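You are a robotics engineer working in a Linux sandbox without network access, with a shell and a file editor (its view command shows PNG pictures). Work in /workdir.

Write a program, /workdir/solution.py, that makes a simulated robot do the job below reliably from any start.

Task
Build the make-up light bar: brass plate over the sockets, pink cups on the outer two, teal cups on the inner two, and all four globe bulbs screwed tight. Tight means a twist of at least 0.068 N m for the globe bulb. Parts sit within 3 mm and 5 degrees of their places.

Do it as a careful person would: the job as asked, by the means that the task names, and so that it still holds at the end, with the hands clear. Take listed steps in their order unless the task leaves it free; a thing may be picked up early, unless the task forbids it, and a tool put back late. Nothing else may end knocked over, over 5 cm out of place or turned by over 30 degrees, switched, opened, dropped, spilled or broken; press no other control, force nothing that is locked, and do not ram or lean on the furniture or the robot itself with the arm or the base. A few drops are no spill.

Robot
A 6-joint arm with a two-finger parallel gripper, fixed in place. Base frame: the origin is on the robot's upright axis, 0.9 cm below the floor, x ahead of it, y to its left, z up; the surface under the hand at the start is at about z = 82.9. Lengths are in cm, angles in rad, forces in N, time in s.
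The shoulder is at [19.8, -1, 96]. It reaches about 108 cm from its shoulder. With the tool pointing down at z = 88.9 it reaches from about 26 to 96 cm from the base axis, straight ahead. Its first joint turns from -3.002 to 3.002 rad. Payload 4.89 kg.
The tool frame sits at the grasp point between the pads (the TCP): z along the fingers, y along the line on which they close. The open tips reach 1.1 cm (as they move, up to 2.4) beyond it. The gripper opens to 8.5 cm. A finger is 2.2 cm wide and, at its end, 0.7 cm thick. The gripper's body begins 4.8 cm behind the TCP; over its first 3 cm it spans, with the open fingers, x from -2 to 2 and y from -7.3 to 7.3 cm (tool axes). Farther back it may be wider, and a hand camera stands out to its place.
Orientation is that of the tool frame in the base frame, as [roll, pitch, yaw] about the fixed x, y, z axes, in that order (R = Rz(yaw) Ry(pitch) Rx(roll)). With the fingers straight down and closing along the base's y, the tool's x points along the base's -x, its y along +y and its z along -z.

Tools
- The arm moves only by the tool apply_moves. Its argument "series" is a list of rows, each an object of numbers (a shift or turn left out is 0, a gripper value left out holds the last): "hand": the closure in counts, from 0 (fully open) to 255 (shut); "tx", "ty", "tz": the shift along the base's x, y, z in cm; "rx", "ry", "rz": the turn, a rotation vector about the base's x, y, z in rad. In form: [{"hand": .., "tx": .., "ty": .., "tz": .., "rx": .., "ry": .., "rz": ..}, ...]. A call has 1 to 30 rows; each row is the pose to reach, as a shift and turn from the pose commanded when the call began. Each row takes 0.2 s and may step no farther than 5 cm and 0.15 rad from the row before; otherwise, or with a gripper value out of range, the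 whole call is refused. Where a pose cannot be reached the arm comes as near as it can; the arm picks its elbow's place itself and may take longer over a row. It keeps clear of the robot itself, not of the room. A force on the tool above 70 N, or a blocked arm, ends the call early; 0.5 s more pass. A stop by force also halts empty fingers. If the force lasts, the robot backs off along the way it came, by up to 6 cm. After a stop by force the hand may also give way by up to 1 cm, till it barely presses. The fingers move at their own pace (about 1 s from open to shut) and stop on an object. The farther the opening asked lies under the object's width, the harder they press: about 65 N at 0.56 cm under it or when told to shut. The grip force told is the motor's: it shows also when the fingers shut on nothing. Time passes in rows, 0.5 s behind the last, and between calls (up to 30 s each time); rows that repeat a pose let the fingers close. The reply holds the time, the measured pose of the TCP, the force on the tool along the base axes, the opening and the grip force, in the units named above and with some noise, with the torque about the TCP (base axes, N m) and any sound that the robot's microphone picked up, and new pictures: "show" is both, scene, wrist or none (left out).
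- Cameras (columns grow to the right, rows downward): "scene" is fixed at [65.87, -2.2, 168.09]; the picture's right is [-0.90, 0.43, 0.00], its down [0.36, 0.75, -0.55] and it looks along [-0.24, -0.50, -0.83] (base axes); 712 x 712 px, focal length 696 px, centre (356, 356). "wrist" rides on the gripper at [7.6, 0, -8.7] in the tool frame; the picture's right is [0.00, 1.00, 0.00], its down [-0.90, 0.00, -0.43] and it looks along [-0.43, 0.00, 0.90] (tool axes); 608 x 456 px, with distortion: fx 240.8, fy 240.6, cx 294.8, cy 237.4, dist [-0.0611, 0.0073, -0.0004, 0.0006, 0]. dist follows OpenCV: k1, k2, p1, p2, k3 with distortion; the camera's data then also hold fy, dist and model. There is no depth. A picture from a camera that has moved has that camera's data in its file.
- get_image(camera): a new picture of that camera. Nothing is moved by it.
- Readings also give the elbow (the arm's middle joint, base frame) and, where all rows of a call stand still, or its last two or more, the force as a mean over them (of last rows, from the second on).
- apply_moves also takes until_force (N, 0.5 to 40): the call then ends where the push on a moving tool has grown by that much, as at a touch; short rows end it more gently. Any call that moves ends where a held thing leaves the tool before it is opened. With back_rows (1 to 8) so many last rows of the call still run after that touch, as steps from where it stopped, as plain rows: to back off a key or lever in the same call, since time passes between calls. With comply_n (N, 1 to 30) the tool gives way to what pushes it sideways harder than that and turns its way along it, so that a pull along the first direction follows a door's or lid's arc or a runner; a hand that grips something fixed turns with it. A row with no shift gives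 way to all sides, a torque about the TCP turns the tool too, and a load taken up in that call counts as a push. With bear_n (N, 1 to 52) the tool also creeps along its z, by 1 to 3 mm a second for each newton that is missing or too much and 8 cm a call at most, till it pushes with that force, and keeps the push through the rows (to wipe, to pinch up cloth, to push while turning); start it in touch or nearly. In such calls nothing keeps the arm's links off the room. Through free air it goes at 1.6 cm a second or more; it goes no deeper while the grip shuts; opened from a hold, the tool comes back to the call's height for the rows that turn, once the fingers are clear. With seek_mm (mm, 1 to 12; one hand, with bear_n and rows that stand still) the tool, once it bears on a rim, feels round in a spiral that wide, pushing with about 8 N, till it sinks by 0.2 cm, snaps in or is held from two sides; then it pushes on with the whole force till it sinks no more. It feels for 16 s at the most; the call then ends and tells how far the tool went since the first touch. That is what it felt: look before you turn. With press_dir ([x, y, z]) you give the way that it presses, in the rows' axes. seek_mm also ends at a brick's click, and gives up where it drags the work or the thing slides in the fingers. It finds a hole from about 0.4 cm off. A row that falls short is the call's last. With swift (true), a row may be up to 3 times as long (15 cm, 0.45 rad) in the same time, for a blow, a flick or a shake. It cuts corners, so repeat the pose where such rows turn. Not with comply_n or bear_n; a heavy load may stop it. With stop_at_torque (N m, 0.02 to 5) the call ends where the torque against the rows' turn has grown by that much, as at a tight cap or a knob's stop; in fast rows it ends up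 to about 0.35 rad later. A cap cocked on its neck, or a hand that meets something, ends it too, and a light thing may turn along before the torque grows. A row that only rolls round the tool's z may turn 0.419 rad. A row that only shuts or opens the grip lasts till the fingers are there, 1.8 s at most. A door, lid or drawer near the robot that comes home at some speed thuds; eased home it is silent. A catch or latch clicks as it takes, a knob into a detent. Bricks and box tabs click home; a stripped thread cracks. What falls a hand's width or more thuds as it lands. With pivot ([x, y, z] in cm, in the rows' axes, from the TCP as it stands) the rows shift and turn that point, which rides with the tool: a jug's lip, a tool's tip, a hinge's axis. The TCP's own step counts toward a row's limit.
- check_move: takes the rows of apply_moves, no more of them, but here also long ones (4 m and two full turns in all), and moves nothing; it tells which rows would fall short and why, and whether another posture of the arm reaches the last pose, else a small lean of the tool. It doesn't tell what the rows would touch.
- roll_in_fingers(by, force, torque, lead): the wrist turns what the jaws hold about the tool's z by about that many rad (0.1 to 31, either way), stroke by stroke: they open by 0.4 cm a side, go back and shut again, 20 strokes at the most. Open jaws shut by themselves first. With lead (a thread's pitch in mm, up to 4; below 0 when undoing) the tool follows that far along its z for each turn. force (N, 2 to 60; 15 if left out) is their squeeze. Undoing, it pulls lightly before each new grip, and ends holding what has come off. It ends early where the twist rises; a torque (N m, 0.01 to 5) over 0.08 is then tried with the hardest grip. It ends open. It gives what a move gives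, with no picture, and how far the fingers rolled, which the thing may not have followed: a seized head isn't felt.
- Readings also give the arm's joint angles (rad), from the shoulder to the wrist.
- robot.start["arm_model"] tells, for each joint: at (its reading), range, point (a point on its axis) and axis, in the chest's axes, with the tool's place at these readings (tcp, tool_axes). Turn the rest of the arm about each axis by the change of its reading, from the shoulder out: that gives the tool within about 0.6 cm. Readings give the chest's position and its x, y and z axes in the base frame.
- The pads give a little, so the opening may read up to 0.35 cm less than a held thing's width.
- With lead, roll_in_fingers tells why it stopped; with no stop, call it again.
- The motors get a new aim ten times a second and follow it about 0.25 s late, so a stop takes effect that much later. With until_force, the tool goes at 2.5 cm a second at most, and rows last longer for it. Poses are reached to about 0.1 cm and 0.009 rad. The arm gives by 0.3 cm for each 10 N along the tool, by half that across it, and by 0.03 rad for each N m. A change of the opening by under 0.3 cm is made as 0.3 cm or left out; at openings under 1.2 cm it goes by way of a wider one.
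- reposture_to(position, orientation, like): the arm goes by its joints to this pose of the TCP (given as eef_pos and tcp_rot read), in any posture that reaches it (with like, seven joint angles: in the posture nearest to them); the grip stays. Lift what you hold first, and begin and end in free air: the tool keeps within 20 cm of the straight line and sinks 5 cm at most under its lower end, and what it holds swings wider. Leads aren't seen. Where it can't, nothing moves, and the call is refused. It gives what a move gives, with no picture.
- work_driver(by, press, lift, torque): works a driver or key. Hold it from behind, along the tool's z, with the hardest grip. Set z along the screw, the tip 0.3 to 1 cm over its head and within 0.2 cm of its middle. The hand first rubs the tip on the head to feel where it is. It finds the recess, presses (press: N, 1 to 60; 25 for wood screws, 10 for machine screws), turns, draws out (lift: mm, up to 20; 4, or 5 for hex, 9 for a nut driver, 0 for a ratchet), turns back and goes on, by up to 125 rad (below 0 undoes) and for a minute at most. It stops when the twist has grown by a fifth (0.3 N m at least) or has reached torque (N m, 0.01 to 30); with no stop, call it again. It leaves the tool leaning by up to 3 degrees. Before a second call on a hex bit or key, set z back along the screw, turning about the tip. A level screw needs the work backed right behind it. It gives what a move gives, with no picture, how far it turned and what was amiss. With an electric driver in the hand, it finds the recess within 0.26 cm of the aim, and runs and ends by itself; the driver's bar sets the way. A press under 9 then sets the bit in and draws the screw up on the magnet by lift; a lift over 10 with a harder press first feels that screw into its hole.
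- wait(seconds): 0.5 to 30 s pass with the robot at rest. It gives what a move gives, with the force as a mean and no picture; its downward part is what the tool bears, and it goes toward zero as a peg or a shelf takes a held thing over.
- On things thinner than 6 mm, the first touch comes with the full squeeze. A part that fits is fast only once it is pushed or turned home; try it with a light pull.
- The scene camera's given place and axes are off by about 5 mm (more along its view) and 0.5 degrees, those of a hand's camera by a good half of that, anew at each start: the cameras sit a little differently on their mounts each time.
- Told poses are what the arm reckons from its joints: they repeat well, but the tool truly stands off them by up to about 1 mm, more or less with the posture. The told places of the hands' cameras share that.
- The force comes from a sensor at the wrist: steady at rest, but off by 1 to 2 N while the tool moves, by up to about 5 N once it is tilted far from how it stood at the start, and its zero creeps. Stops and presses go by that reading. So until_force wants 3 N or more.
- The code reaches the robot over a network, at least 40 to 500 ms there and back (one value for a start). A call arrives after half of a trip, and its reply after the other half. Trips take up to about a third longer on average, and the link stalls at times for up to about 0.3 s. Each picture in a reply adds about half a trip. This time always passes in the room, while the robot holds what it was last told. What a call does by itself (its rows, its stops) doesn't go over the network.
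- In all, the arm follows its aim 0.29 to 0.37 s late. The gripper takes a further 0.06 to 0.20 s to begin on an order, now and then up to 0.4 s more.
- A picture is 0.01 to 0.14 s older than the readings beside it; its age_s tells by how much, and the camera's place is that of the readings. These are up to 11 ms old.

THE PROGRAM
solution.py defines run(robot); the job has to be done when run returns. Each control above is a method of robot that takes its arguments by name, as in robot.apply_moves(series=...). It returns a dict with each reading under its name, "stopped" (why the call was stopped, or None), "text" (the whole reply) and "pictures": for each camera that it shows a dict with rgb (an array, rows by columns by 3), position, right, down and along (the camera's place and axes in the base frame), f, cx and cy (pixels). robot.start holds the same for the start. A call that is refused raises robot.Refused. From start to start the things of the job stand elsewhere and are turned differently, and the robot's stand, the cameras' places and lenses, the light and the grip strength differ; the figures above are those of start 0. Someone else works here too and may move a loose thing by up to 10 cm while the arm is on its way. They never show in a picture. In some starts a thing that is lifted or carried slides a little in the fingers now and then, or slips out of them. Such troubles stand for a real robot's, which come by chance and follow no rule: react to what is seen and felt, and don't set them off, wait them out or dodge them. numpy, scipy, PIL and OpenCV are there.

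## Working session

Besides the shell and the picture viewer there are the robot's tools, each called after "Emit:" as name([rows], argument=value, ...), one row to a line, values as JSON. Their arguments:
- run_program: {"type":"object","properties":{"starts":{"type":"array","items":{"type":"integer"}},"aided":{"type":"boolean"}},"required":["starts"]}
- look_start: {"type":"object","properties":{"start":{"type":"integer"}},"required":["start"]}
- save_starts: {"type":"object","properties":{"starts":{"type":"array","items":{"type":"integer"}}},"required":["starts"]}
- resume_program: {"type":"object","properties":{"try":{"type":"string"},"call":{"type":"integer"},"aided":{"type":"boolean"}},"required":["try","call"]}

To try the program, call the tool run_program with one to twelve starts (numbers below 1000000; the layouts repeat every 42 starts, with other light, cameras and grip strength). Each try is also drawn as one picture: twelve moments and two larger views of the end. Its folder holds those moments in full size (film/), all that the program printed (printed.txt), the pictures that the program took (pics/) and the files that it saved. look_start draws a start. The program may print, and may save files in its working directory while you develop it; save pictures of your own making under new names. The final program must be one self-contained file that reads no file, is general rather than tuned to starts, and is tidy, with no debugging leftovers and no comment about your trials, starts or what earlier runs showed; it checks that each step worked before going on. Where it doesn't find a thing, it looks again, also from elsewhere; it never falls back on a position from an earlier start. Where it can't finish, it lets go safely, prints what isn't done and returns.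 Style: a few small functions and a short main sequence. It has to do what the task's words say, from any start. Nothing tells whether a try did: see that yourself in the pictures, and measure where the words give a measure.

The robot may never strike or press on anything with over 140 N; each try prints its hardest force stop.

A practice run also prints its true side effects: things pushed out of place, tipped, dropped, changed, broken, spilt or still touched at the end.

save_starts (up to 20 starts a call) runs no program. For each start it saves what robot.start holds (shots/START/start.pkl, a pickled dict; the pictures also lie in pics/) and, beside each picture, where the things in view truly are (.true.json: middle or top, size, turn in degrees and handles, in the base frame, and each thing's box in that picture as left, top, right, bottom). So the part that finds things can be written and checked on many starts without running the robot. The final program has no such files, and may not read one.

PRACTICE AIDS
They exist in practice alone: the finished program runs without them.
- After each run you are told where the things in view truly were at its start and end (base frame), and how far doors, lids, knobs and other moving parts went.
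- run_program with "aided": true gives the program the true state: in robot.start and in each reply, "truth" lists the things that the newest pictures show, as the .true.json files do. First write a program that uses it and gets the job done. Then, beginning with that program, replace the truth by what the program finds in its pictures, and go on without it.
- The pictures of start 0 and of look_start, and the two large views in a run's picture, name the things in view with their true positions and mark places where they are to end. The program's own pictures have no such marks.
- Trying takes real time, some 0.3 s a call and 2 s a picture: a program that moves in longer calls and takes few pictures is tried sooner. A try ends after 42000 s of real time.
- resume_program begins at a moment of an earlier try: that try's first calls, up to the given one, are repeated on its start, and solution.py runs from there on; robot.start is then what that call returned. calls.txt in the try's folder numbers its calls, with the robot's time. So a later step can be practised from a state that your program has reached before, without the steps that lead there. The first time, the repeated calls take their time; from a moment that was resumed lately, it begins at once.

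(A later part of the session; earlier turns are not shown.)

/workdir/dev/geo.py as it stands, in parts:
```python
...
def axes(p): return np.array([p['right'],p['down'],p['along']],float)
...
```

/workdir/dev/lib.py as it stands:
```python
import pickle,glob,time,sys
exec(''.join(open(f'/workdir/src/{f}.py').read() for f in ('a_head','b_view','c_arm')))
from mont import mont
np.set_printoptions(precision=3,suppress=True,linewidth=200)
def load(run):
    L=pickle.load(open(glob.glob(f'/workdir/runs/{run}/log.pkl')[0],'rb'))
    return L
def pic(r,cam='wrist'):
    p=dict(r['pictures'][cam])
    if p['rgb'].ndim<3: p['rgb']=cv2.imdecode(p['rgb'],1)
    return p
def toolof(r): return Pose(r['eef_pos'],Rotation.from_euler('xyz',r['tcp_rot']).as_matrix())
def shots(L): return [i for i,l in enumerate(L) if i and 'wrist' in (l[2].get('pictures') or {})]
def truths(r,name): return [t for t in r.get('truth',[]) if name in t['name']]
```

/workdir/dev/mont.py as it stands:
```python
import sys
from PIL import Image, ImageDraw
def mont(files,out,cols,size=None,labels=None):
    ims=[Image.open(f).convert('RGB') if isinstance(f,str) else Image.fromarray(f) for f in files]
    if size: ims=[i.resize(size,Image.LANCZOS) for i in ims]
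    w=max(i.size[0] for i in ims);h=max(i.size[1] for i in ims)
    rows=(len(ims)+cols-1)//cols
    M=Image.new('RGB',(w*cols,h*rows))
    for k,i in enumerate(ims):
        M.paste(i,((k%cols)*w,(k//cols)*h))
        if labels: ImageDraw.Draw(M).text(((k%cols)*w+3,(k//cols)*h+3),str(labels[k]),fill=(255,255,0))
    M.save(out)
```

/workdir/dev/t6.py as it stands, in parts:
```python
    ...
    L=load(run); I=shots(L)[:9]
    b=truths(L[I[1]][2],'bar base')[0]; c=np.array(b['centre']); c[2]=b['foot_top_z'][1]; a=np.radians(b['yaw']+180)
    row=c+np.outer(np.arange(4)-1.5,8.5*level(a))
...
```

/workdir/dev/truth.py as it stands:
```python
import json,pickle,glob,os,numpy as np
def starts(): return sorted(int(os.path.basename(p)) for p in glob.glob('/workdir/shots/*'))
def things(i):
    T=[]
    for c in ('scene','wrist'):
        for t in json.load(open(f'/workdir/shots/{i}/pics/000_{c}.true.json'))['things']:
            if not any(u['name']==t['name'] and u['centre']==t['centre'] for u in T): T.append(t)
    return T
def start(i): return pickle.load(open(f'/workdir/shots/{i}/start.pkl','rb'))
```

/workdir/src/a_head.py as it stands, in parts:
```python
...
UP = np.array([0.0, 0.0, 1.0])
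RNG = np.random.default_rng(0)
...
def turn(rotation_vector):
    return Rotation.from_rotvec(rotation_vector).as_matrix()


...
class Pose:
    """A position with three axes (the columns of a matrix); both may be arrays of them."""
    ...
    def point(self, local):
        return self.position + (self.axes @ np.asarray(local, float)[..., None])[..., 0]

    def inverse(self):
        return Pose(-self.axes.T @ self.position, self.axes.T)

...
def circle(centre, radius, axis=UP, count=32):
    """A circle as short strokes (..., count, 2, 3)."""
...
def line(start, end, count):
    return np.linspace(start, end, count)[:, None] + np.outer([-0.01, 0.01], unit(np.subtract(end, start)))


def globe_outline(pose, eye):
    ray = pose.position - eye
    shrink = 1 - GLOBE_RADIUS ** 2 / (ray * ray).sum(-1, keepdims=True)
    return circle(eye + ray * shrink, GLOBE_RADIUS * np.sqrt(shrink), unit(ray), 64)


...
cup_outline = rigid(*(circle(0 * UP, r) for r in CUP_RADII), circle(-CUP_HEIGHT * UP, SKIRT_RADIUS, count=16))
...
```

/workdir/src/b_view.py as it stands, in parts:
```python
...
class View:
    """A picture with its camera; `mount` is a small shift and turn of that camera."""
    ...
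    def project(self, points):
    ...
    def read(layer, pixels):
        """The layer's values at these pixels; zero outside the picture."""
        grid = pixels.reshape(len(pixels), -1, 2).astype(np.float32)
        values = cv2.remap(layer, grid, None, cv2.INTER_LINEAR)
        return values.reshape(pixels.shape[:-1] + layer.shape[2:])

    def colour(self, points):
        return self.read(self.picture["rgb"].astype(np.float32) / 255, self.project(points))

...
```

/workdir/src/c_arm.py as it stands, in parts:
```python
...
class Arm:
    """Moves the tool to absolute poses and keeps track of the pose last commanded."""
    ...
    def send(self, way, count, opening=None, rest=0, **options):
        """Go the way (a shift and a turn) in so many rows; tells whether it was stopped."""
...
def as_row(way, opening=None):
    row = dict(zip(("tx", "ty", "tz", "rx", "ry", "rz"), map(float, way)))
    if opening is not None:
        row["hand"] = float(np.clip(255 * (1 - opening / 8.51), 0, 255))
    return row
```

```bash
cd /workdir; f(){ cut -c1-200 $1 | sed 's/array//; s/  */ /g'; }; f runs/015_start3/notes.txt | sed -n 2,34p; for s in 5 6 8; do echo == $s; f runs/015_start$s/notes.txt | grep -E "TROUBLE|STOP|LOST|seek|touched|SOUND|TRUTH|stopped|inspect cup|seat "; done; python - <<'E'
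import pickle
for n,k,r in pickle.load(open('runs/015_start4/log.pkl','rb')):
    if n=='check_move': print(k,r['text'])
E
```

```text
25 40.5 inspect plate q 1.47 tilt 0.1 err (([ 0.09, 0.04, -0.2 ]), 0)
30 48.7 grip plate 5.6 39.5 slant 0.0011908749865013877 [-2.803 -0.012 0.934] [0.3, 1.0, 0.4]
32 50.1 hand shut d=[ 0.01 0. -0.08] r=[-0.005 0.001 -0.001] plate q 0.95 tilt 0.3 err (([ 0.08, 0.06, -0.13]), 0)
35 53.4 hand lifted d=[-0. 0.01 -0.07] r=[-0.014 0.001 -0. ] plate q 0.83 tilt 0.8 err (([ 0.08, -0.03, -0.17]), 0)
39 58.2 hand hover d=[ 0. -0. -0.02] r=[ 0.005 -0.004 0.001] plate q 0.73 tilt 0.3 err (([ 0.07, -0.06, -0.19]), 0)
41 62.8 seat plate [ 0.001 -0.016 -0.124] [0.1, 0.8, 0.4] [-0.14, -0.02, 0.01]
53 77.0 inspect cup q 1.31 tilt 3.1 err (([-0.03, 0.03, -0.03]), 0)
58 84.7 grip cup 3.4 37.9 slant 0.0 [ 0.034 -0.026 1.475] [0.3, 0.4, 0.1]
60 86.1 hand shut d=[-0.03 -0. 0.08] r=[-0.008 -0.049 -0.02 ] cup q 1.1 tilt 2.8 err (([ 0. , -0.07, -0.11]), 0)
63 89.5 hand lifted d=[ 0.06 0.01 -0.1 ] r=[ 0.014 -0.025 -0.018] cup q 0.93 tilt 1.7 err (([-0.06, 0.02, 0.05]), 0)
65 93.4 hand carried d=[-0. 0.01 0.01] r=[-0.008 -0.042 0.018] cup q 1.3 tilt 2.5 err (([-0.07, -0.02, -0.09]), 0)
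65 93.4 socket [-0.11 -0.006 0. ]
68 96.7 hand hover d=[-0.01 0.04 -0. ] r=[-0.003 -0.04 0.019] cup q 1.14 tilt 2.3 err (([-0.08, 0.04, -0.09]), 0)
70 100.9 seat cup [-0.012 -0.011 0.086] [0.0, 0.5, -0.1] [-0.09, 0.0, 0.0]
83 115.6 inspect cup q 1.28 tilt 1.4 err (([-0.06, 0.07, 0.02]), 0)
88 123.2 grip cup 3.32 27.8 slant 0.0 [-0.032 0.026 1.389] [0.6, 1.2, 0.4]
90 124.6 hand shut d=[ 0.06 0.01 -0.03] r=[ 0.004 -0.007 0.004] cup q 1.23 tilt 0.5 err (([-0.12, 0.1 , 0.05]), 0)
93 128.0 hand lifted d=[ 0.12 -0.03 -0.09] r=[-0.005 0.009 0.015] cup q 1.05 tilt 0.6 err (([-0.14, 0.1 , 0.11]), 0)
95 130.5 hand carried d=[0. 0.02 0.05] r=[ 0.004 -0.008 0.006] cup q 1.23 tilt 0.6 err (([-0.15, 0.14, 0.13]), 1)
95 130.5 socket [ 0.043 -0.057 0. ]
98 133.7 hand hover d=[-0.04 0.05 0.1 ] r=[ 0.007 -0.02 -0.014] cup q 1.15 tilt 1.3 err (([-0.06, 0.1 , 0.04]), 1)
100 137.8 seat cup [-0.05 0.026 0.241] [0.3, 0.4, 0.2] [-0.04, 0.02, 0.0]
101 144.0 STOP stopped in row 4: it sank and bears again, or is held from two sides; the commanded pose is now the measured one
101 144.0 seek irst touch: [-0.19, 0.05, 0.0]
chest position: [0.01, -0.01, 96.0]
chest axes: [[1.0, -0.0001, 0.0], [0.0001, 1.0, 0.0], [0.0, 0.0, 1.0]]
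stopped in row 4: it sank and bears again, or is held from two sides; the commanded pose is now the measured one [-0.226 0.05 0.241]
102 145.4 seat cup [ 0.02 -0.01 0.241] [0.0, 0.4, 0.1] [-0.05, -0.03, -0.03]
103 152.0 STOP stopped in row 4: it sank and bears again, or is held from two sides; the commanded pose is now the measured one
103 152.0 seek first touch: [-0.08, 0.16, 0.0]
chest position: [0.01, -0.0, 96.0]
chest axes: [[1.0, 0.0, 0.0], [0.0, 1.0, -0.0001], [0.0, 0.0001, 1.0]]
stopped in row 4: it sank and bears again, or is held from two sides; the commanded pose is now the measured one [-0.039 0.117 0.241]
== 5
41 64.9 seat plate [ 0.02 0.066 -0.294] [0.6, 0.2, -1.4] [-0.01, 0.05, 0.04]
52 80.0 inspect cup q 1.29 tilt 2.1 err (([ 0.04, 0.03, -0.26]), 0)
69 105.4 seat cup [-0.046 -0.048 -0.174] [-0.3, 0.5, 0.9] [-0.07, -0.04, 0.05]
81 120.8 inspect cup q 1.11 tilt 3.1 err (([ 0.12, -0.01, -0.29]), 0)
98 144.4 seat cup [-0.016 0.044 -0.04 ] [0.4, 0.5, 1.0] [-0.02, 0.08, 0.02]
109 158.0 inspect cup q 1.25 tilt 2.7 err (([ 0.07, -0. , -0.32]), 0)
126 181.7 seat cup [ 0.004 0.025 -0.101] [0.1, 0.5, 0.7] [-0.04, 0.02, 0.02]
140 197.3 inspect cup q 1.11 tilt 2.7 err (([ 0.12, -0.14, -0.44]), 0)
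158 221.6 seat cup [-0.01 0.01 -0.155] [0.5, 0.3, 1.0] [-0.02, 0.11, 0.0]
186 257.2 seat bulb [ 0.101 -0.051 -0.281] [0.8, -1.1, 0.8] [-0.02, 0.01, 0.05]
215 293.3 seat bulb [ 0.1 -0.03 -0.281] [-0.1, -1.5, 1.7] [0.04, -0.08, 0.03]
278 426.9 seat bulb [ 0.071 0.021 -0.255] [1.8, -1.9, 3.1] [0.02, -0.14, 0.03]
307 463.1 seat bulb [ 0.011 0.012 -0.226] [-0.1, -0.5, 2.0] [-0.03, -0.01, 0.02]
== 6
41 57.3 seat plate [ 0.037 -0.005 -0.052] [0.0, -0.6, 0.7] [0.06, 0.0, -0.01]
52 70.7 inspect cup q 1.23 tilt 3.1 err (([-0.05, 0.06, 0.1 ]), 0)
69 93.0 seat cup [-0.006 0.008 0.112] [0.0, 0.2, 0.9] [-0.06, -0.01, -0.01]
81 106.5 inspect cup q 1.29 tilt 2.7 err (([-0.02, 0.1 , 0.2 ]), 0)
98 127.3 seat cup [-0.009 0.064 0.115] [0.2, -0.7, 0.4] [0.07, 0.02, 0.02]
109 139.5 inspect cup q 1.18 tilt 3.3 err (([-0.03, 0.02, 0.1 ]), 0)
126 161.8 seat cup [0.053 0.01 0.138] [0.0, -0.8, 1.0] [0.07, -0.04, 0.02]
139 175.0 inspect cup q 1.15 tilt 3.2 err (([-0.06, -0.01, -0.01]), 0)
157 197.4 seat cup [ 0.05 -0.012 0.043] [-0.3, 0.1, 0.6] [-0.01, -0.05, 0.03]
185 229.4 seat bulb [ 0.037 -0.046 0.079] [0.6, -2.2, -0.5] [-0.03, -0.02, -0.01]
214 261.4 seat bulb [ 0.033 -0.082 0.063] [1.2, -2.7, 0.9] [-0.05, -0.04, 0.02]
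277 378.1 seat bulb [ 0.018 -0.093 0.078] [0.5, -1.2, 0.6] [-0.01, 0.03, 0.03]
306 410.1 seat bulb [ 0.035 -0.011 0.052] [0.9, -0.4, 0.7] [0.0, 0.1, 0.01]
== 8
41 62.6 seat plate [ 0.007 -0.018 -0.133] [-0.1, 0.0, -1.2] [0.0, 0.03, -0.02]
53 76.9 inspect cup q 1.12 tilt 24.7 err (([ 0.01, 0.59, -0.07]), 28)
70 102.4 seat cup [-0.043 0.017 0.161] [-0.2, 0.3, 0.9] [-0.09, 0.01, -0.01]
83 117.1 inspect cup q 1.25 tilt 1.7 err (([0. , 0.16, 0.09]), 0)
100 139.8 seat cup [ 0. -0.049 0.146] [-0.3, -0.1, 0.9] [-0.02, -0.03, -0.03]
112 153.1 inspect cup q 1.16 tilt 6.2 err (([-0.02, 0.08, -0.01]), 0)
129 176.5 seat cup [-0.007 -0.007 0.091] [-0.2, -0.1, 1.4] [-0.02, -0.02, -0.02]
144 191.5 inspect cup q 1.13 tilt 1.5 err (([ 0.07, 0.11, -0.06]), 0)
162 215.2 seat cup [ 0.032 0.013 -0.022] [-0.3, -0.2, 0.6] [-0.01, -0.08, 0.02]
190 250.3 seat bulb [ 0.011 -0.133 -0.029] [-0.7, -2.4, 0.7] [-0.07, -0.07, -0.04]
219 285.6 seat bulb [-0.038 -0.12 -0.009] [-0.6, -2.7, 1.6] [-0.06, -0.02, -0.02]
282 413.8 seat bulb [-0.03 -0.028 -0.006] [0.5, -0.1, 1.0] [0.01, 0.07, 0.0]
312 449.5 seat bulb [-0.004 -0.082 -0.03 ] [0.1, -0.4, 0.8] [-0.08, 0.0, -0.03]
{'series': [{'tx': 40.44041193162642, 'ty': 6.390445381750396, 'tz': -4.97999999999999, 'rx': -0.0004407821885420713, 'ry': 0.0005067585422053997, 'rz': -1.7110152650099437}]} would fall short: row 1 (row 1: the arm would meet the robot's body; short by 40.8 cm and 1.693 rad; another posture of the arm reaches the last pose)
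{'series': [{'tx': 41.15853361777617, 'ty': 11.179683449119409, 'tz': -4.862394139425007, 'rx': -0.17139194375741706, 'ry': -0.14819106270788496, 'rz': -1.7047476921906546}]} would fall short: row 1 (row 1: the arm would meet the robot's body; short by 42.6 cm and 1.71 rad; another posture of the arm reaches the last pose)
{'series': [{'tx': 41.69606123632055, 'ty': 14.736259913586423, 'tz': -5.406361469296542, 'rx': -0.29938019932293547, 'ry': -0.2595229494614883, 'rz': -1.6917279052745737}]} would fall short: row 1 (row 1: the arm would meet the robot's body; short by 44.4 cm and 1.728 rad; another posture of the arm reaches the last pose)
{'series': [{'tx': 42.219645381682184, 'ty': 18.173993533852723, 'tz': -6.479741898818446, 'rx': -0.4269975064820965, 'ry': -0.37053591066774355, 'rz': -1.6715421897077056}]} would fall short: row 1 (row 1: the arm would meet the robot's body; short by 46.3 cm and 1.763 rad; another posture of the arm reaches the last pose)
{'series': [{'tx': 42.55516083980763, 'ty': 20.361603845772983, 'tz': -7.478017821982604, 'rx': -0.5117885146105031, 'ry': -0.44429682972481793, 'rz': -1.6540793151210131}]} would fall short: row 1 (row 1: the arm would meet the robot's body; short by 47.6 cm and 1.78 rad; another posture of the arm reaches the last pose)
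```

```bash
cd /workdir/dev; cat > moved.py <<'E'
from lib import *
for d in sorted(glob.glob(f'/workdir/runs/{sys.argv[1]}')):
    try: L=pickle.load(open(d+'/log.pkl','rb'))
    except Exception: continue
    known=[]; out=[]; tools=[]
    for i,(n,k,r) in enumerate(L):
        if 'eef_pos' in r: tools.append(np.array(r['eef_pos']))
        if not r.get('pictures') or 'truth' not in r: continue
        for t in r['truth']:
            if 'centre' not in t or 'moves' in t: continue
            c=np.array(t['centre']); same=[q for q in known if q[0]==t['name']]
            if not any(np.linalg.norm(q[1]-c)<.6 for q in same):
                many=t['name'][:4] in ('flut','glob')
                if i and (len(same)>=(4 if many else 1)) and np.linalg.norm(c-r['eef_pos'])>6.5 and min(np.linalg.norm(c-p) for p in tools)>4.5: out.append((i,r['clock'],t['name'],t['centre'],t['tilt']))
                known.append((t['name'],c))
    print(d[14:],out)
E
python moved.py '01[45]*'; python - <<'E'
from truth import *
for i in (0,4,29,38,11,22): print(i,start(i)['joint angles'],start(i)['eef_pos'])
E
cat > e8.py <<'E'

def run(robot):
    arm=Arm(robot)
    for w in ([1,0,0,0,0,0],[0,0,2,0,0,0],[0,3,0,0,0,0],[0,0,0,0,0,-.3],[0,0,0,0,0,.3],[40,6,-5,0,0,0],[20,3,0,0,0,-.8],[40,6,-5,0,0,-1.7]):
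        print(w,robot.check_move(series=[as_row(np.array(w,float))])['text'][:140])
    w=np.array([40,6,-5,0,0,-1.7])
    print(robot.check_move(series=[as_row(w*i/13) for i in range(1,14)])['text'][:200])
    arm.send(w,13); print(arm.reply['text'][:700])
E
cd ..; cat src/a_head.py src/b_view.py src/c_arm.py dev/e8.py > solution.py
```

```text
014_start1 [(93, 122.0, 'fluted socket cup', [56.2, -51.1, 83.9], 0)]
015_start2 []
015_start3 []
015_start4 []
015_start5 []
015_start6 []
015_start8 []
0 [-1.641, -0.03, 0.0, 1.623, 1.595, 1.569, -1.642] [16.06, -48.8, 113.42]
4 [-2.114, 0.808, 0.0, 0.485, 1.293, 1.571, -2.114] [-23.02, -74.11, 111.88]
29 [-1.993, 0.754, 0.0, 0.646, 1.4, 1.571, -1.993] [-13.67, -76.37, 109.46]
38 [-1.974, 0.761, 0.0, 0.593, 1.356, 1.571, -1.974] [-12.22, -76.63, 110.96]
11 [-1.946, -0.079, 0.0, 1.555, 1.477, 1.571, -1.946] [1.78, -47.44, 117.91]
22 [-1.913, 0.133, 0.0, 1.501, 1.634, 1.571, -1.915] [0.26, -56.06, 111.45]
```

Emit:
run_program(starts=[4], aided=true)

```text
start 4: the program ran to its end; ended at 4 s after 10 calls; force stops 0; side effects: none; picture: runs/016_start4/film.png
truly, at the start (base frame, cm): brass cover plate middle [16.4, -66.4, 83.0], turned 174.0 degrees; fluted socket cup middle [57.0, -59.3, 82.0], turned -35.0 degrees; fluted socket cup middle [49.5, -66.6, 83.2], turned 174.0 degrees; fluted socket cup middle [48.1, -79.8, 83.2], turned 174.0 degrees; fluted socket cup middle [48.8, -73.2, 83.2], turned 174.0 degrees; globe bulb middle [24.5, -76.5, 86.6], turned 174.0 degrees; globe bulb middle [16.6, -75.6, 86.6], turned 174.0 degrees; globe bulb middle [8.6, -74.8, 86.6], turned 174.0 degrees; globe bulb middle [0.7, -73.9, 86.6], turned 174.0 degrees; lavender oil bottle pump middle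 [-32.8, -71.5, 96.7], slid to -0.0 (shut 0.0, open 1.4); oil diffuser lid middle [-32.8, -85.6, 91.8], turned to -0.0 degrees (shut 0.0, open 100.0); oil diffuser plug middle [-28.2, -99.0, 107.0], turned 174.0 degrees; lavender oil bottle middle [-32.8, -72.1, 87.7], turned 174.0 degrees; battery charger plug middle [-14.8, -100.5, 107.0], turned 174.0 degrees; diffuser button middle [-32.0, -78.5, 83.1], slid to -0.0 (shut 0.0, open 0.3); curling wand switch middle [-13.1, -62.2, 85.5], turned to -0.0 degrees (shut 0.0, open 50.0)
truly, at the end (base frame, cm): brass cover plate middle [16.4, -66.4, 83.0], turned 174.0 degrees; fluted socket cup middle [57.0, -59.3, 82.0], turned -35.0 degrees; fluted socket cup middle [49.5, -66.6, 83.2], turned 174.0 degrees; fluted socket cup middle [48.1, -79.8, 83.2], turned 174.0 degrees; fluted socket cup middle [48.8, -73.2, 83.2], turned 174.0 degrees; globe bulb middle [24.5, -76.5, 86.6], turned 174.0 degrees; globe bulb middle [16.6, -75.6, 86.6], turned 174.0 degrees; globe bulb middle [8.6, -74.8, 86.6], turned 174.0 degrees; globe bulb middle [0.7, -73.9, 86.6], turned 174.0 degrees; lavender oil bottle pump middle [-32.8, -71.5, 96.7], slid to -0.0 (shut 0.0, open 1.4); oil diffuser lid middle [-32.8, -85.6, 91.8], turned to -0.0 degrees (shut 0.0, open 100.0); oil diffuser plug middle [-28.2, -99.0, 107.0], turned 174.0 degrees; lavender oil bottle middle [-32.8, -72.1, 87.7], turned 174.0 degrees; battery charger plug middle [-14.8, -100.5, 107.0], turned 174.0 degrees; curling wand switch middle [-13.1, -62.2, 85.5], turned to -0.0 degrees (shut 0.0, open 50.0); diffuser button middle [-32.0, -78.5, 83.1], slid to -0.0 (shut 0.0, open 0.3)
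truly, parts that move: lavender oil bottle pump slides from 0 (shut) to 14 (open) mm: -0 at the start, -0 to -0 on the way, -0 at the end; oil diffuser lid turns from 0 (shut) to 100 (open) degrees: -0 at the start, -0 to -0 on the way, -0 at the end; diffuser button slides from 0 (shut) to 3 (open) mm: -0 at the start, -0 to -0 on the way, -0 at the end; curling wand switch turns from 0 (shut) to 50 (open) degrees: -0 at the start, -0 to -0 on the way, -0 at the end
[1, 0, 0, 0, 0, 0] every row is in reach
[0, 0, 2, 0, 0, 0] every row is in reach
[0, 3, 0, 0, 0, 0] would fall short: row 1 (row 1: the arm would meet the robot's body; short by 2.9 cm and 0.0 rad; no clear posture reaches the last pose fro
[0, 0, 0, 0, 0, -0.3] every row is in reach
[0, 0, 0, 0, 0, 0.3] every row is in reach
[40, 6, -5, 0, 0, 0] would fall short: row 1 (row 1: the arm would meet the robot's body; short by 40.3 cm and 0.0 rad; another posture of the arm reaches the la
[20, 3, 0, 0, 0, -0.8] would fall short: row 1 (row 1: the arm would meet the robot's body; short by 19.7 cm and 0.768 rad; another posture of the arm reaches the 
[40, 6, -5, 0, 0, -1.7] would fall short: row 1 (row 1: the arm would meet the robot's body; short by 40.3 cm and 1.676 rad; another posture of the arm reaches the 
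would fall short: row 1, 2, 3, 4, 5, 6, 7, 8, 9, 10, 11, 12, 13 (row 1: the arm would meet the robot's body; short by 2.6 cm and 0.105 rad; another posture of the arm reaches the last pose)
clock: 3.5
eef_pos: [-22.56, -74.02, 111.85]
tcp_rot: [3.141, 0.0, 3.121]
contact_force: [-0.5, -0.5, 0.3]
torque: [0.06, -0.07, 0.0]
width: 8.52
gripper_force: 0.0
joint angles: [-2.108, 0.798, 0.0, 0.506, 1.304, 1.571, -2.087]
elbow: [-9.01, -26.5, 125.71]
out of reach, approached as far as the arm can: row 1 (row 1: the arm would meet the robot's body; short by 2.6 cm and 0.105 rad)
joints allow a turn about the tool's z of: [0.0, -0.873]
chest position: [-0.01, 0.01, 96.01]
chest axes: [[1.0, 0.0, 0.0], [0.0, 1.0, 0.0], [0.0, 0.0, 1.0]]
```

```bash
cd /workdir/dev; python -c "
from mont import *
mont([f'../shots/{i}/pics/000_scene.png' for i in (4,29,38,10)],'m1.png',4,(480,480),[4,29,38,10])"; python - <<'E'
from truth import *
for i in range(42):
    s=start(i); print(i,s['joint angles'][0:2],s['joint angles'][3:5],s['joint angles'][6],s.get("joints allow a turn about the tool's z of"),end=' | ') if s['joint angles'][1]>.3 else 0
E
```

```text
4 [-2.114, 0.808] [0.485, 1.293] -2.114 None | 29 [-1.993, 0.754] [0.646, 1.4] -1.993 None | 38 [-1.974, 0.761] [0.593, 1.356] -1.974 None | 
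```

View /workdir/dev/m1.png

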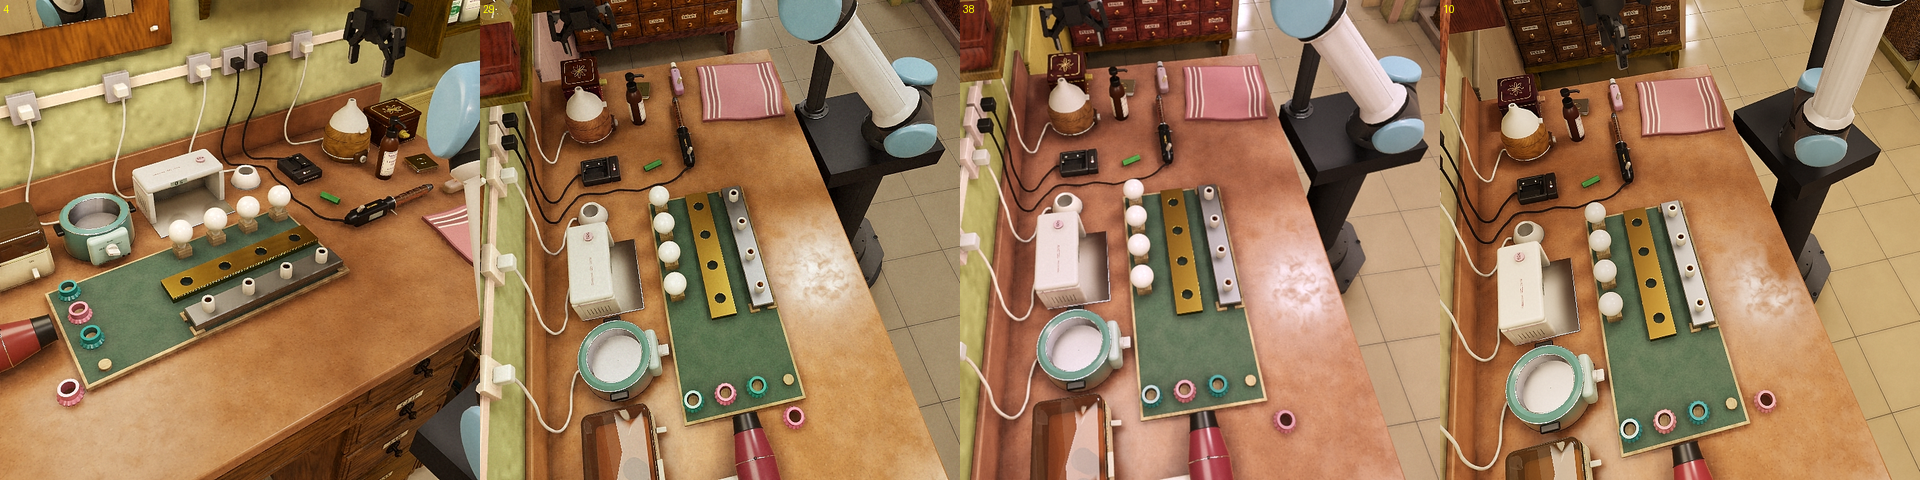

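```bash
cd /workdir/dev; cat >> lib.py <<'E'
def overlay(v,strokes,centre,r=55,size=330,col=(0,0,255)):
    x,y=v.project(centre).round().astype(int); k=size/(2*r)
    M=np.array([[k,0,-(x-r)*k],[0,k,-(y-r)*k]])
    im=cv2.warpAffine(v.picture['rgb'],M,(size,size),flags=cv2.INTER_CUBIC)
    for q in v.project(strokes).mean(-2).reshape(-1,2):
        cv2.circle(im,tuple(((M@[*q,1])*16).astype(int).tolist()),20,col,-1,cv2.LINE_AA,4)
    return im
def fits(L,part=None,tag=''):
    for i,(n,k,r) in enumerate(L):
        if n=='fit' and (part is None or k['part']==part) and tag in k['tag']:
            j=max(s for s in shots(L) if s<i)
            yield i,j,k,Pose(r['position'],r['axes']),r['quality']
E
cat > t7.py <<'E'
from lib import *
ims=[];lab=[]
for run in ['015_start2','015_start8','015_start5']:
    L=load(run)
    for n,(i,j,k,pose,q) in enumerate(fits(L,'cup')):
        if (run=='015_start2' and 5<=n<10) or (run=='015_start8' and n<5) or (run=='015_start5' and n>=15):
            v=View(pic(L[j][2]),k['mount'])
            ims.append(overlay(v,cup_outline(pose,v.eye),pose.position-.5*UP)); lab.append(f"{run} {k['tag'][:12]} {q:.2f}")
mont(ims,'m1.png',5,None,lab)
E
python t7.py
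```

```text
(no output)
```

View /workdir/dev/m1.png

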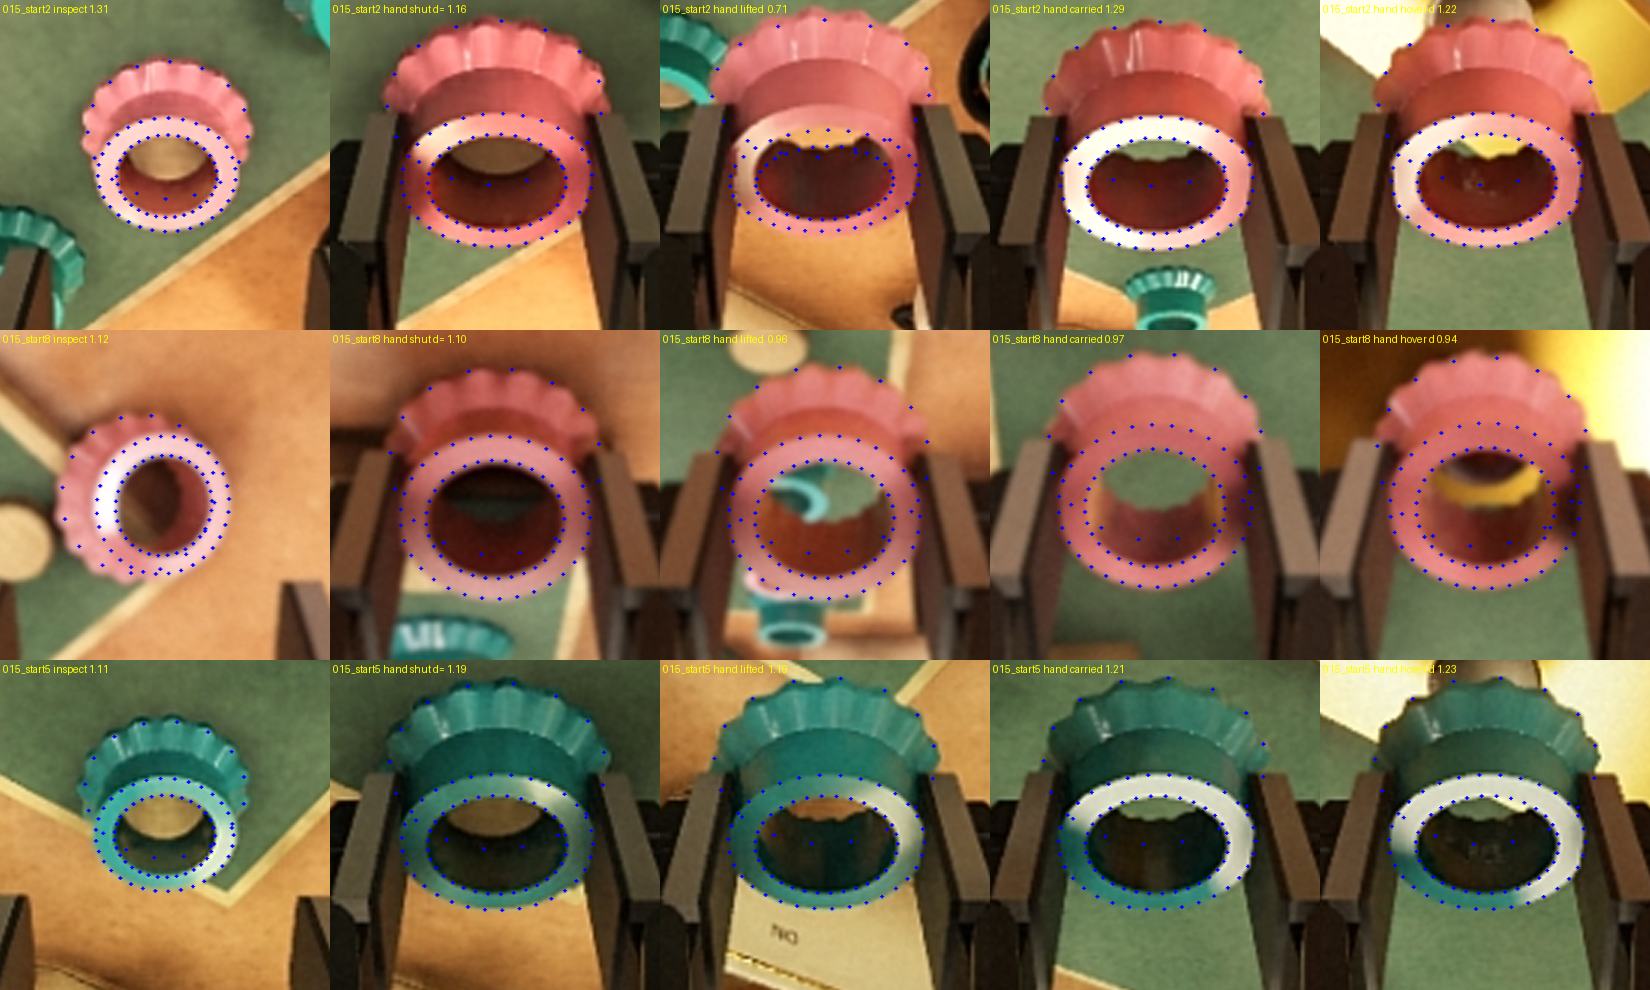

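```bash
cd /workdir/dev; cat > t7.py <<'E'
from lib import *
ims=[];lab=[]
for run in ['015_start2','015_start8','015_start6']:
    L=load(run)
    for n,(i,j,k,pose,q) in enumerate(fits(L,'bulb')):
        if n<5:
            v=View(pic(L[j][2]),k['mount'])
            s=np.concatenate([globe_outline(pose,v.eye),circle(pose.position-5.4*UP,.3,count=12),circle(pose.position-5.0*UP,.62,count=24)])
            ims.append(overlay(v,s,pose.position-1*UP,75)); lab.append(f"{run} {k['tag'][:12]} {q:.2f}")
mont(ims,'m1.png',5,None,lab)
ims=[]
for run in ['015_start2','015_start8','015_start6']:
    L=load(run); S=shots(L)
    F=[j for i,j,k,p,q in fits(L,None,'inspect')]
    for f in (F[0],F[1],F[6]): ims.append(pic(L[S[S.index(f)-2]][2])['rgb'][:330])
mont(ims,'m2.png',3)
E
python t7.py
```

```text
(no output)
```

View /workdir/dev/m1.png

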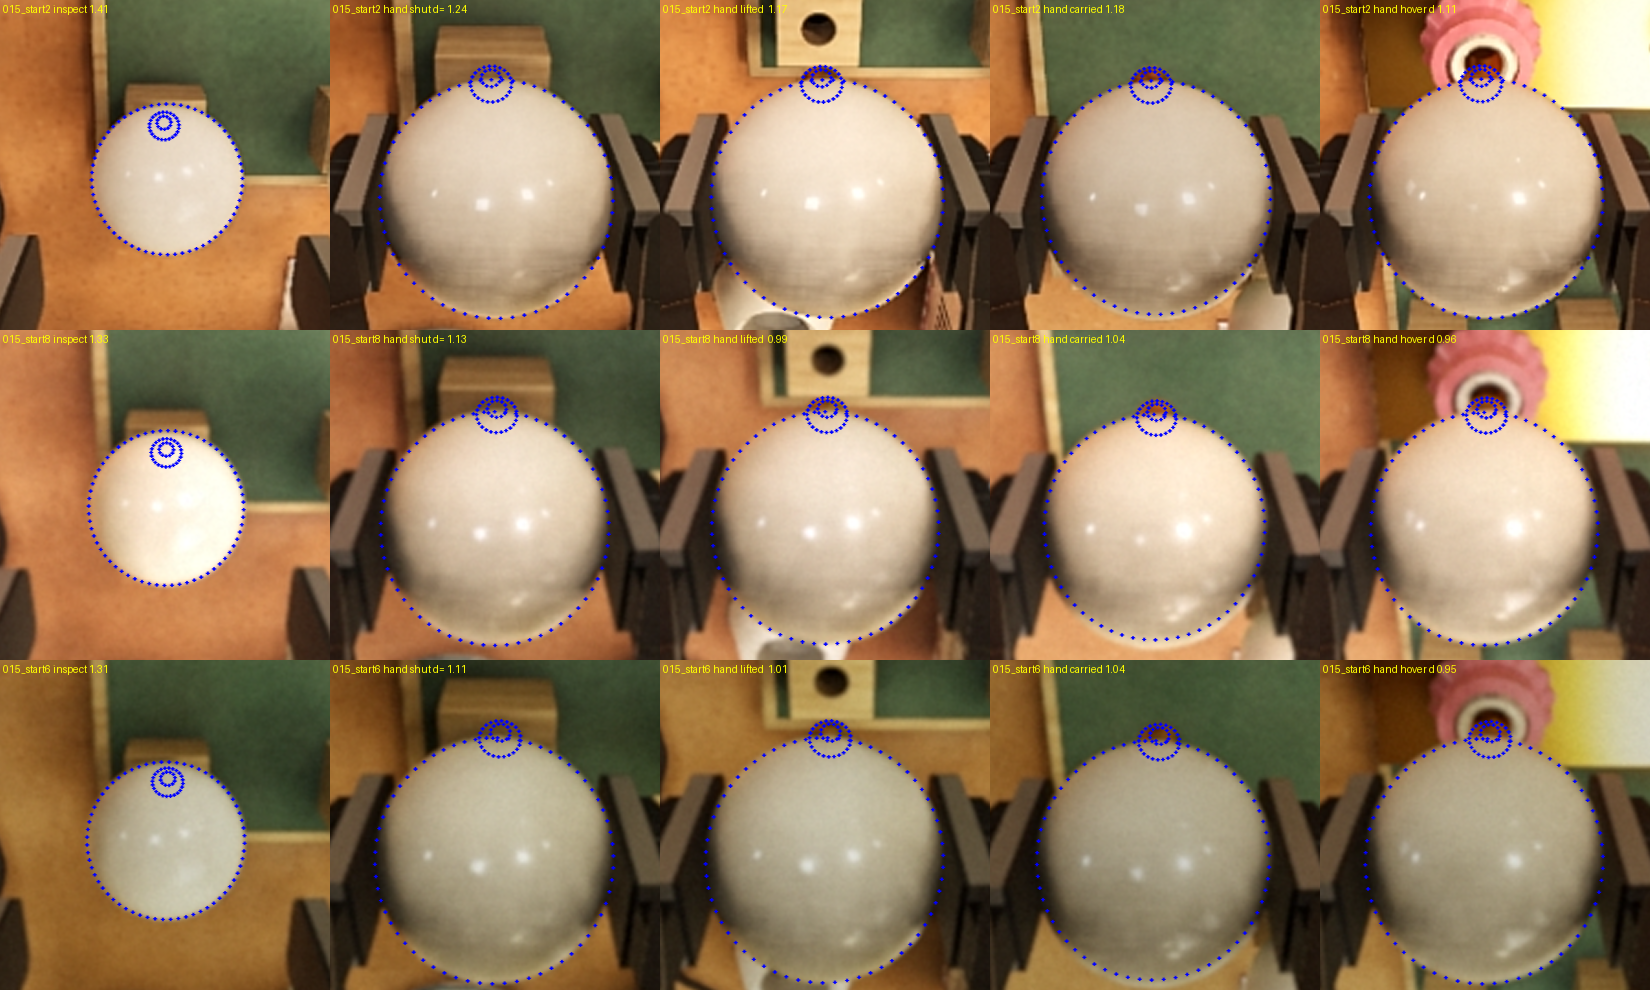

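View /workdir/dev/m2.png

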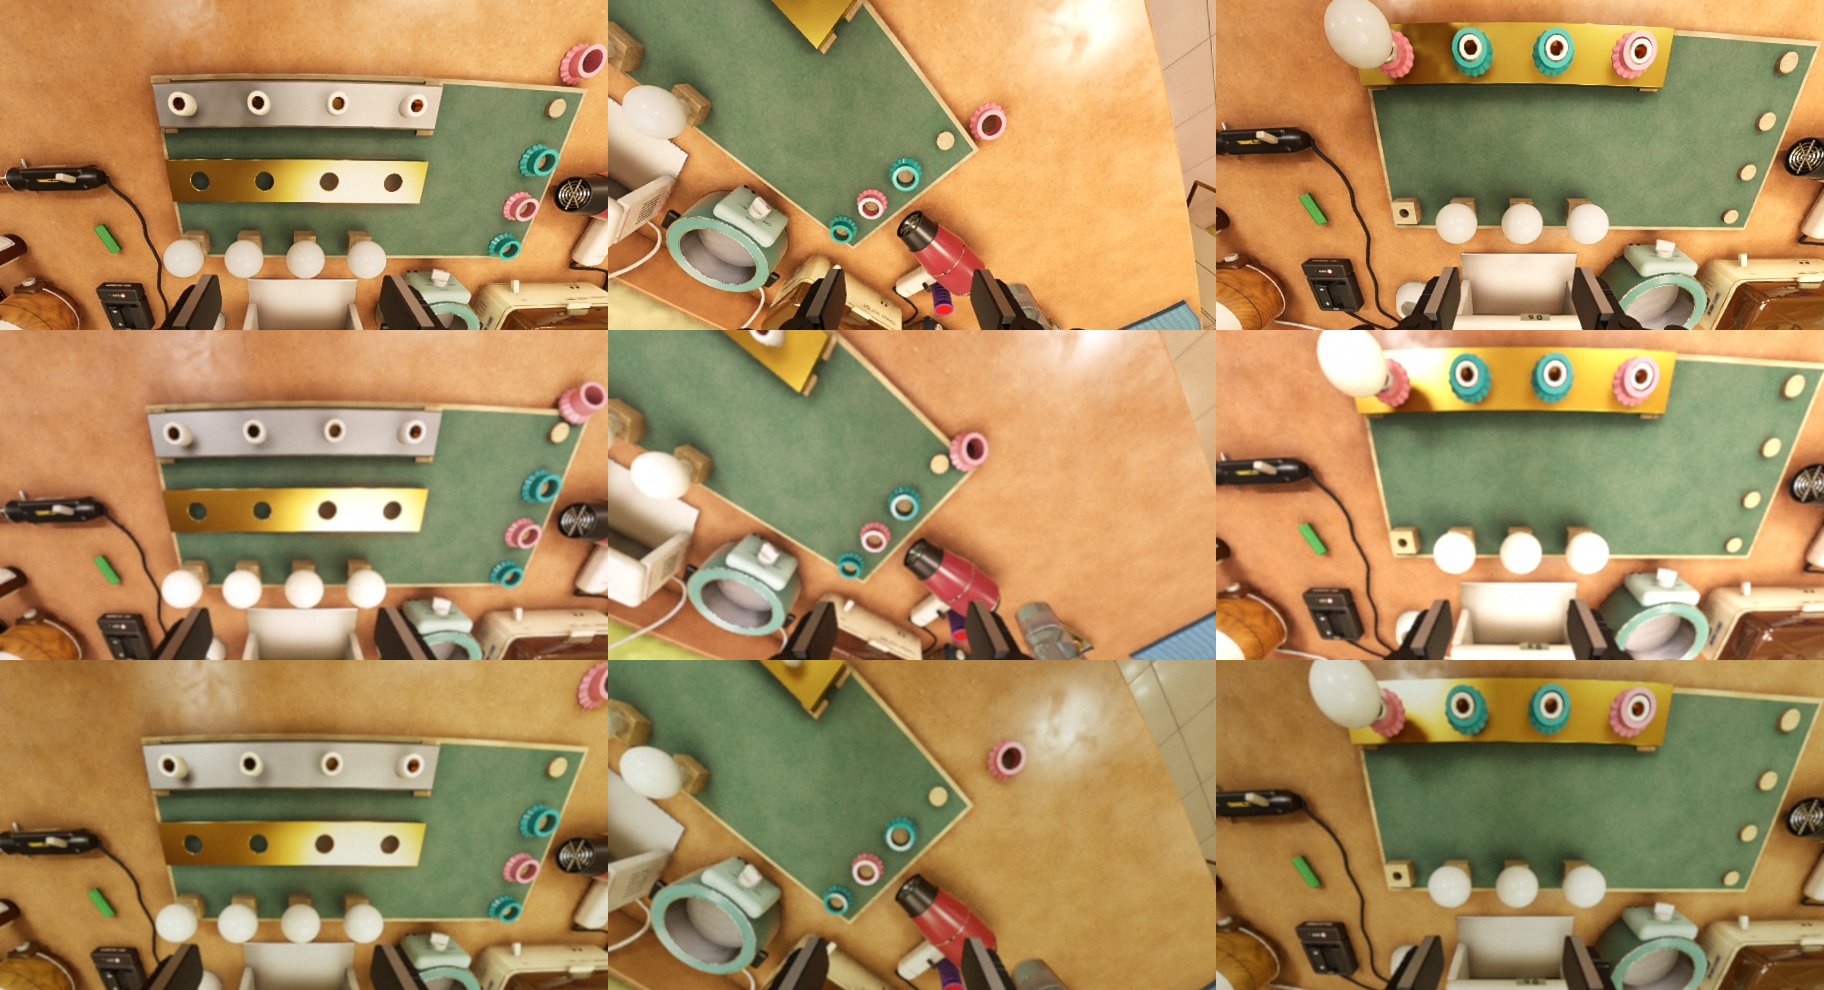

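```bash
cd /workdir/dev; cat > t8.py <<'E'
from lib import *
from truth import *
import matplotlib; matplotlib.use('Agg'); import matplotlib.pyplot as plt
def chroma(c): l=np.log(c+.02); return np.stack([l[...,0]-l[...,1],l[...,2]-l[...,1]],-1)
D={k:[] for k in ('pink','teal','board','table','bulb','brass','dryer','warmer','wood')}
def add(v,T):
    pl=[t for t in T if 'bar base' in t['name']]
    if not pl: return
    b=pl[0]; c=np.array(b['centre']); c[2]=b['foot_top_z'][0]; K=Pose(c,turn(np.radians(b['yaw']+180)*UP))@Pose([0,-9,0])
    def col(P):
        P=np.array(P).reshape(-1,3); q=v.project(P); ok=(q[:,0]>5)&(q[:,0]<600)&(q[:,1]>5)&(q[:,1]<275)
        return v.colour(P[ok]) if ok.any() else np.zeros((0,3))
    R=lambda x,y,z,s,n=30:np.array([K.point(p) for p in [x,y,z]+RNG.uniform(-1,1,(n,3))*s])
    bd=col(R(24,0,0,[4,9,0],200))
    if len(bd)<50: return
    ref=np.median(chroma(bd),0)
    def put(k,c): D[k].append(chroma(c)-ref)
    put('board',bd[:40]); put('table',col(R(20,24,-1.2,[25,5,0],60)))
    for t in T:
        p=np.array(t.get('centre',[0,0,0])); k=K.inverse().point(p)
        if 'socket cup' in t['name'] and k[0]>25:
            name='teal' if abs(k[0]-33)<1 and (abs(k[1]-3.3)<1 or k[1]<-9) else 'pink'
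            put(name,col(circle(p+UP,1.42,count=10)[:,0])); 
            ring=circle(p-.55*UP,1.8,count=16)[:,0]; put(name,col(ring[(ring-p)[:,:2]@(v.eye-p)[:2]>0]))
        if 'globe' in t['name']: put('bulb',col(circle(p+1.45*UP,1.6,count=6)[:,0]))
        if 'plate' in t['name']: put('brass',col(p+.75*UP+(R(0,0,0,[15,.4,0])-K.position)+2*K.axes[:,1]))
        if t['name']=='hair dryer': put('dryer',col(R(48,-3,5,[2,1,0],8)))
    put('warmer',col(circle(K.point([22,-23,6.3]),6.3,count=12)[:,0]))
for i in starts(): add(View(start(i)['pictures']['wrist']),things(i))
for run in ['014_start1','015_start2','015_start3','015_start5','015_start6','015_start8']:
    L=load(run); S=shots(L); F=[j for i,j,k,p,q in fits(L,None,'inspect')]
    for f in F[:2]:
        r=L[S[S.index(f)-2]][2]; add(View(pic(r)),r['truth']+L[0][2]['truth'][:0]+truths(L[S[1]][2],'bar base'))
plt.figure(figsize=(11,8))
for k,c in zip(D,('magenta','cyan','green','orange','gray','gold','red','blue','brown')):
    if D[k]: X=np.concatenate(D[k]); plt.plot(*X.T,'.',ms=3,color=c,label=k)
plt.grid(); plt.legend(); plt.xlim(-1.8,2); plt.ylim(-1.5,.9); plt.tight_layout(); plt.savefig('m1.png')
E
python t8.py 2>&1 | tail -3
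```

```text
    import matplotlib; matplotlib.use('Agg'); import matplotlib.pyplot as plt
    ^^^^^^^^^^^^^^^^^
ModuleNotFoundError: No module named 'matplotlib'
```

```bash
cd /workdir/dev; python - <<'E'
s=open('t8.py').read()
s=s.replace("import matplotlib; matplotlib.use('Agg'); import matplotlib.pyplot as plt\n","")
s=s[:s.index("plt.figure")]+'''
im=np.full((720,1140,3),255,np.uint8); P=lambda x,y:(int((x+1.8)*300),int((.9-y)*300))
for x in np.arange(-1.5,2,.5): cv2.line(im,P(x,-2),P(x,1),(200,200,200)); cv2.putText(im,f'{x}',P(x,-1.45),0,.5,(0,0,0))
for y in np.arange(-1.5,1,.5): cv2.line(im,P(-2,y),P(2,y),(200,200,200)); cv2.putText(im,f'{y}',P(-1.8,y),0,.5,(0,0,0))
for k,c in zip(D,((255,0,255),(0,200,200),(0,130,0),(255,140,0),(100,100,100),(200,200,0),(255,0,0),(0,0,255),(0,0,0))):
    for x,y in (np.concatenate(D[k]) if D[k] else []): cv2.circle(im,P(x,y),2,c,-1)
mont([im],'m1.png',1)
'''
open('t8.py','w').write(s)
E
python t8.py 2>&1 | tail -3
```

```text
(no output)
```

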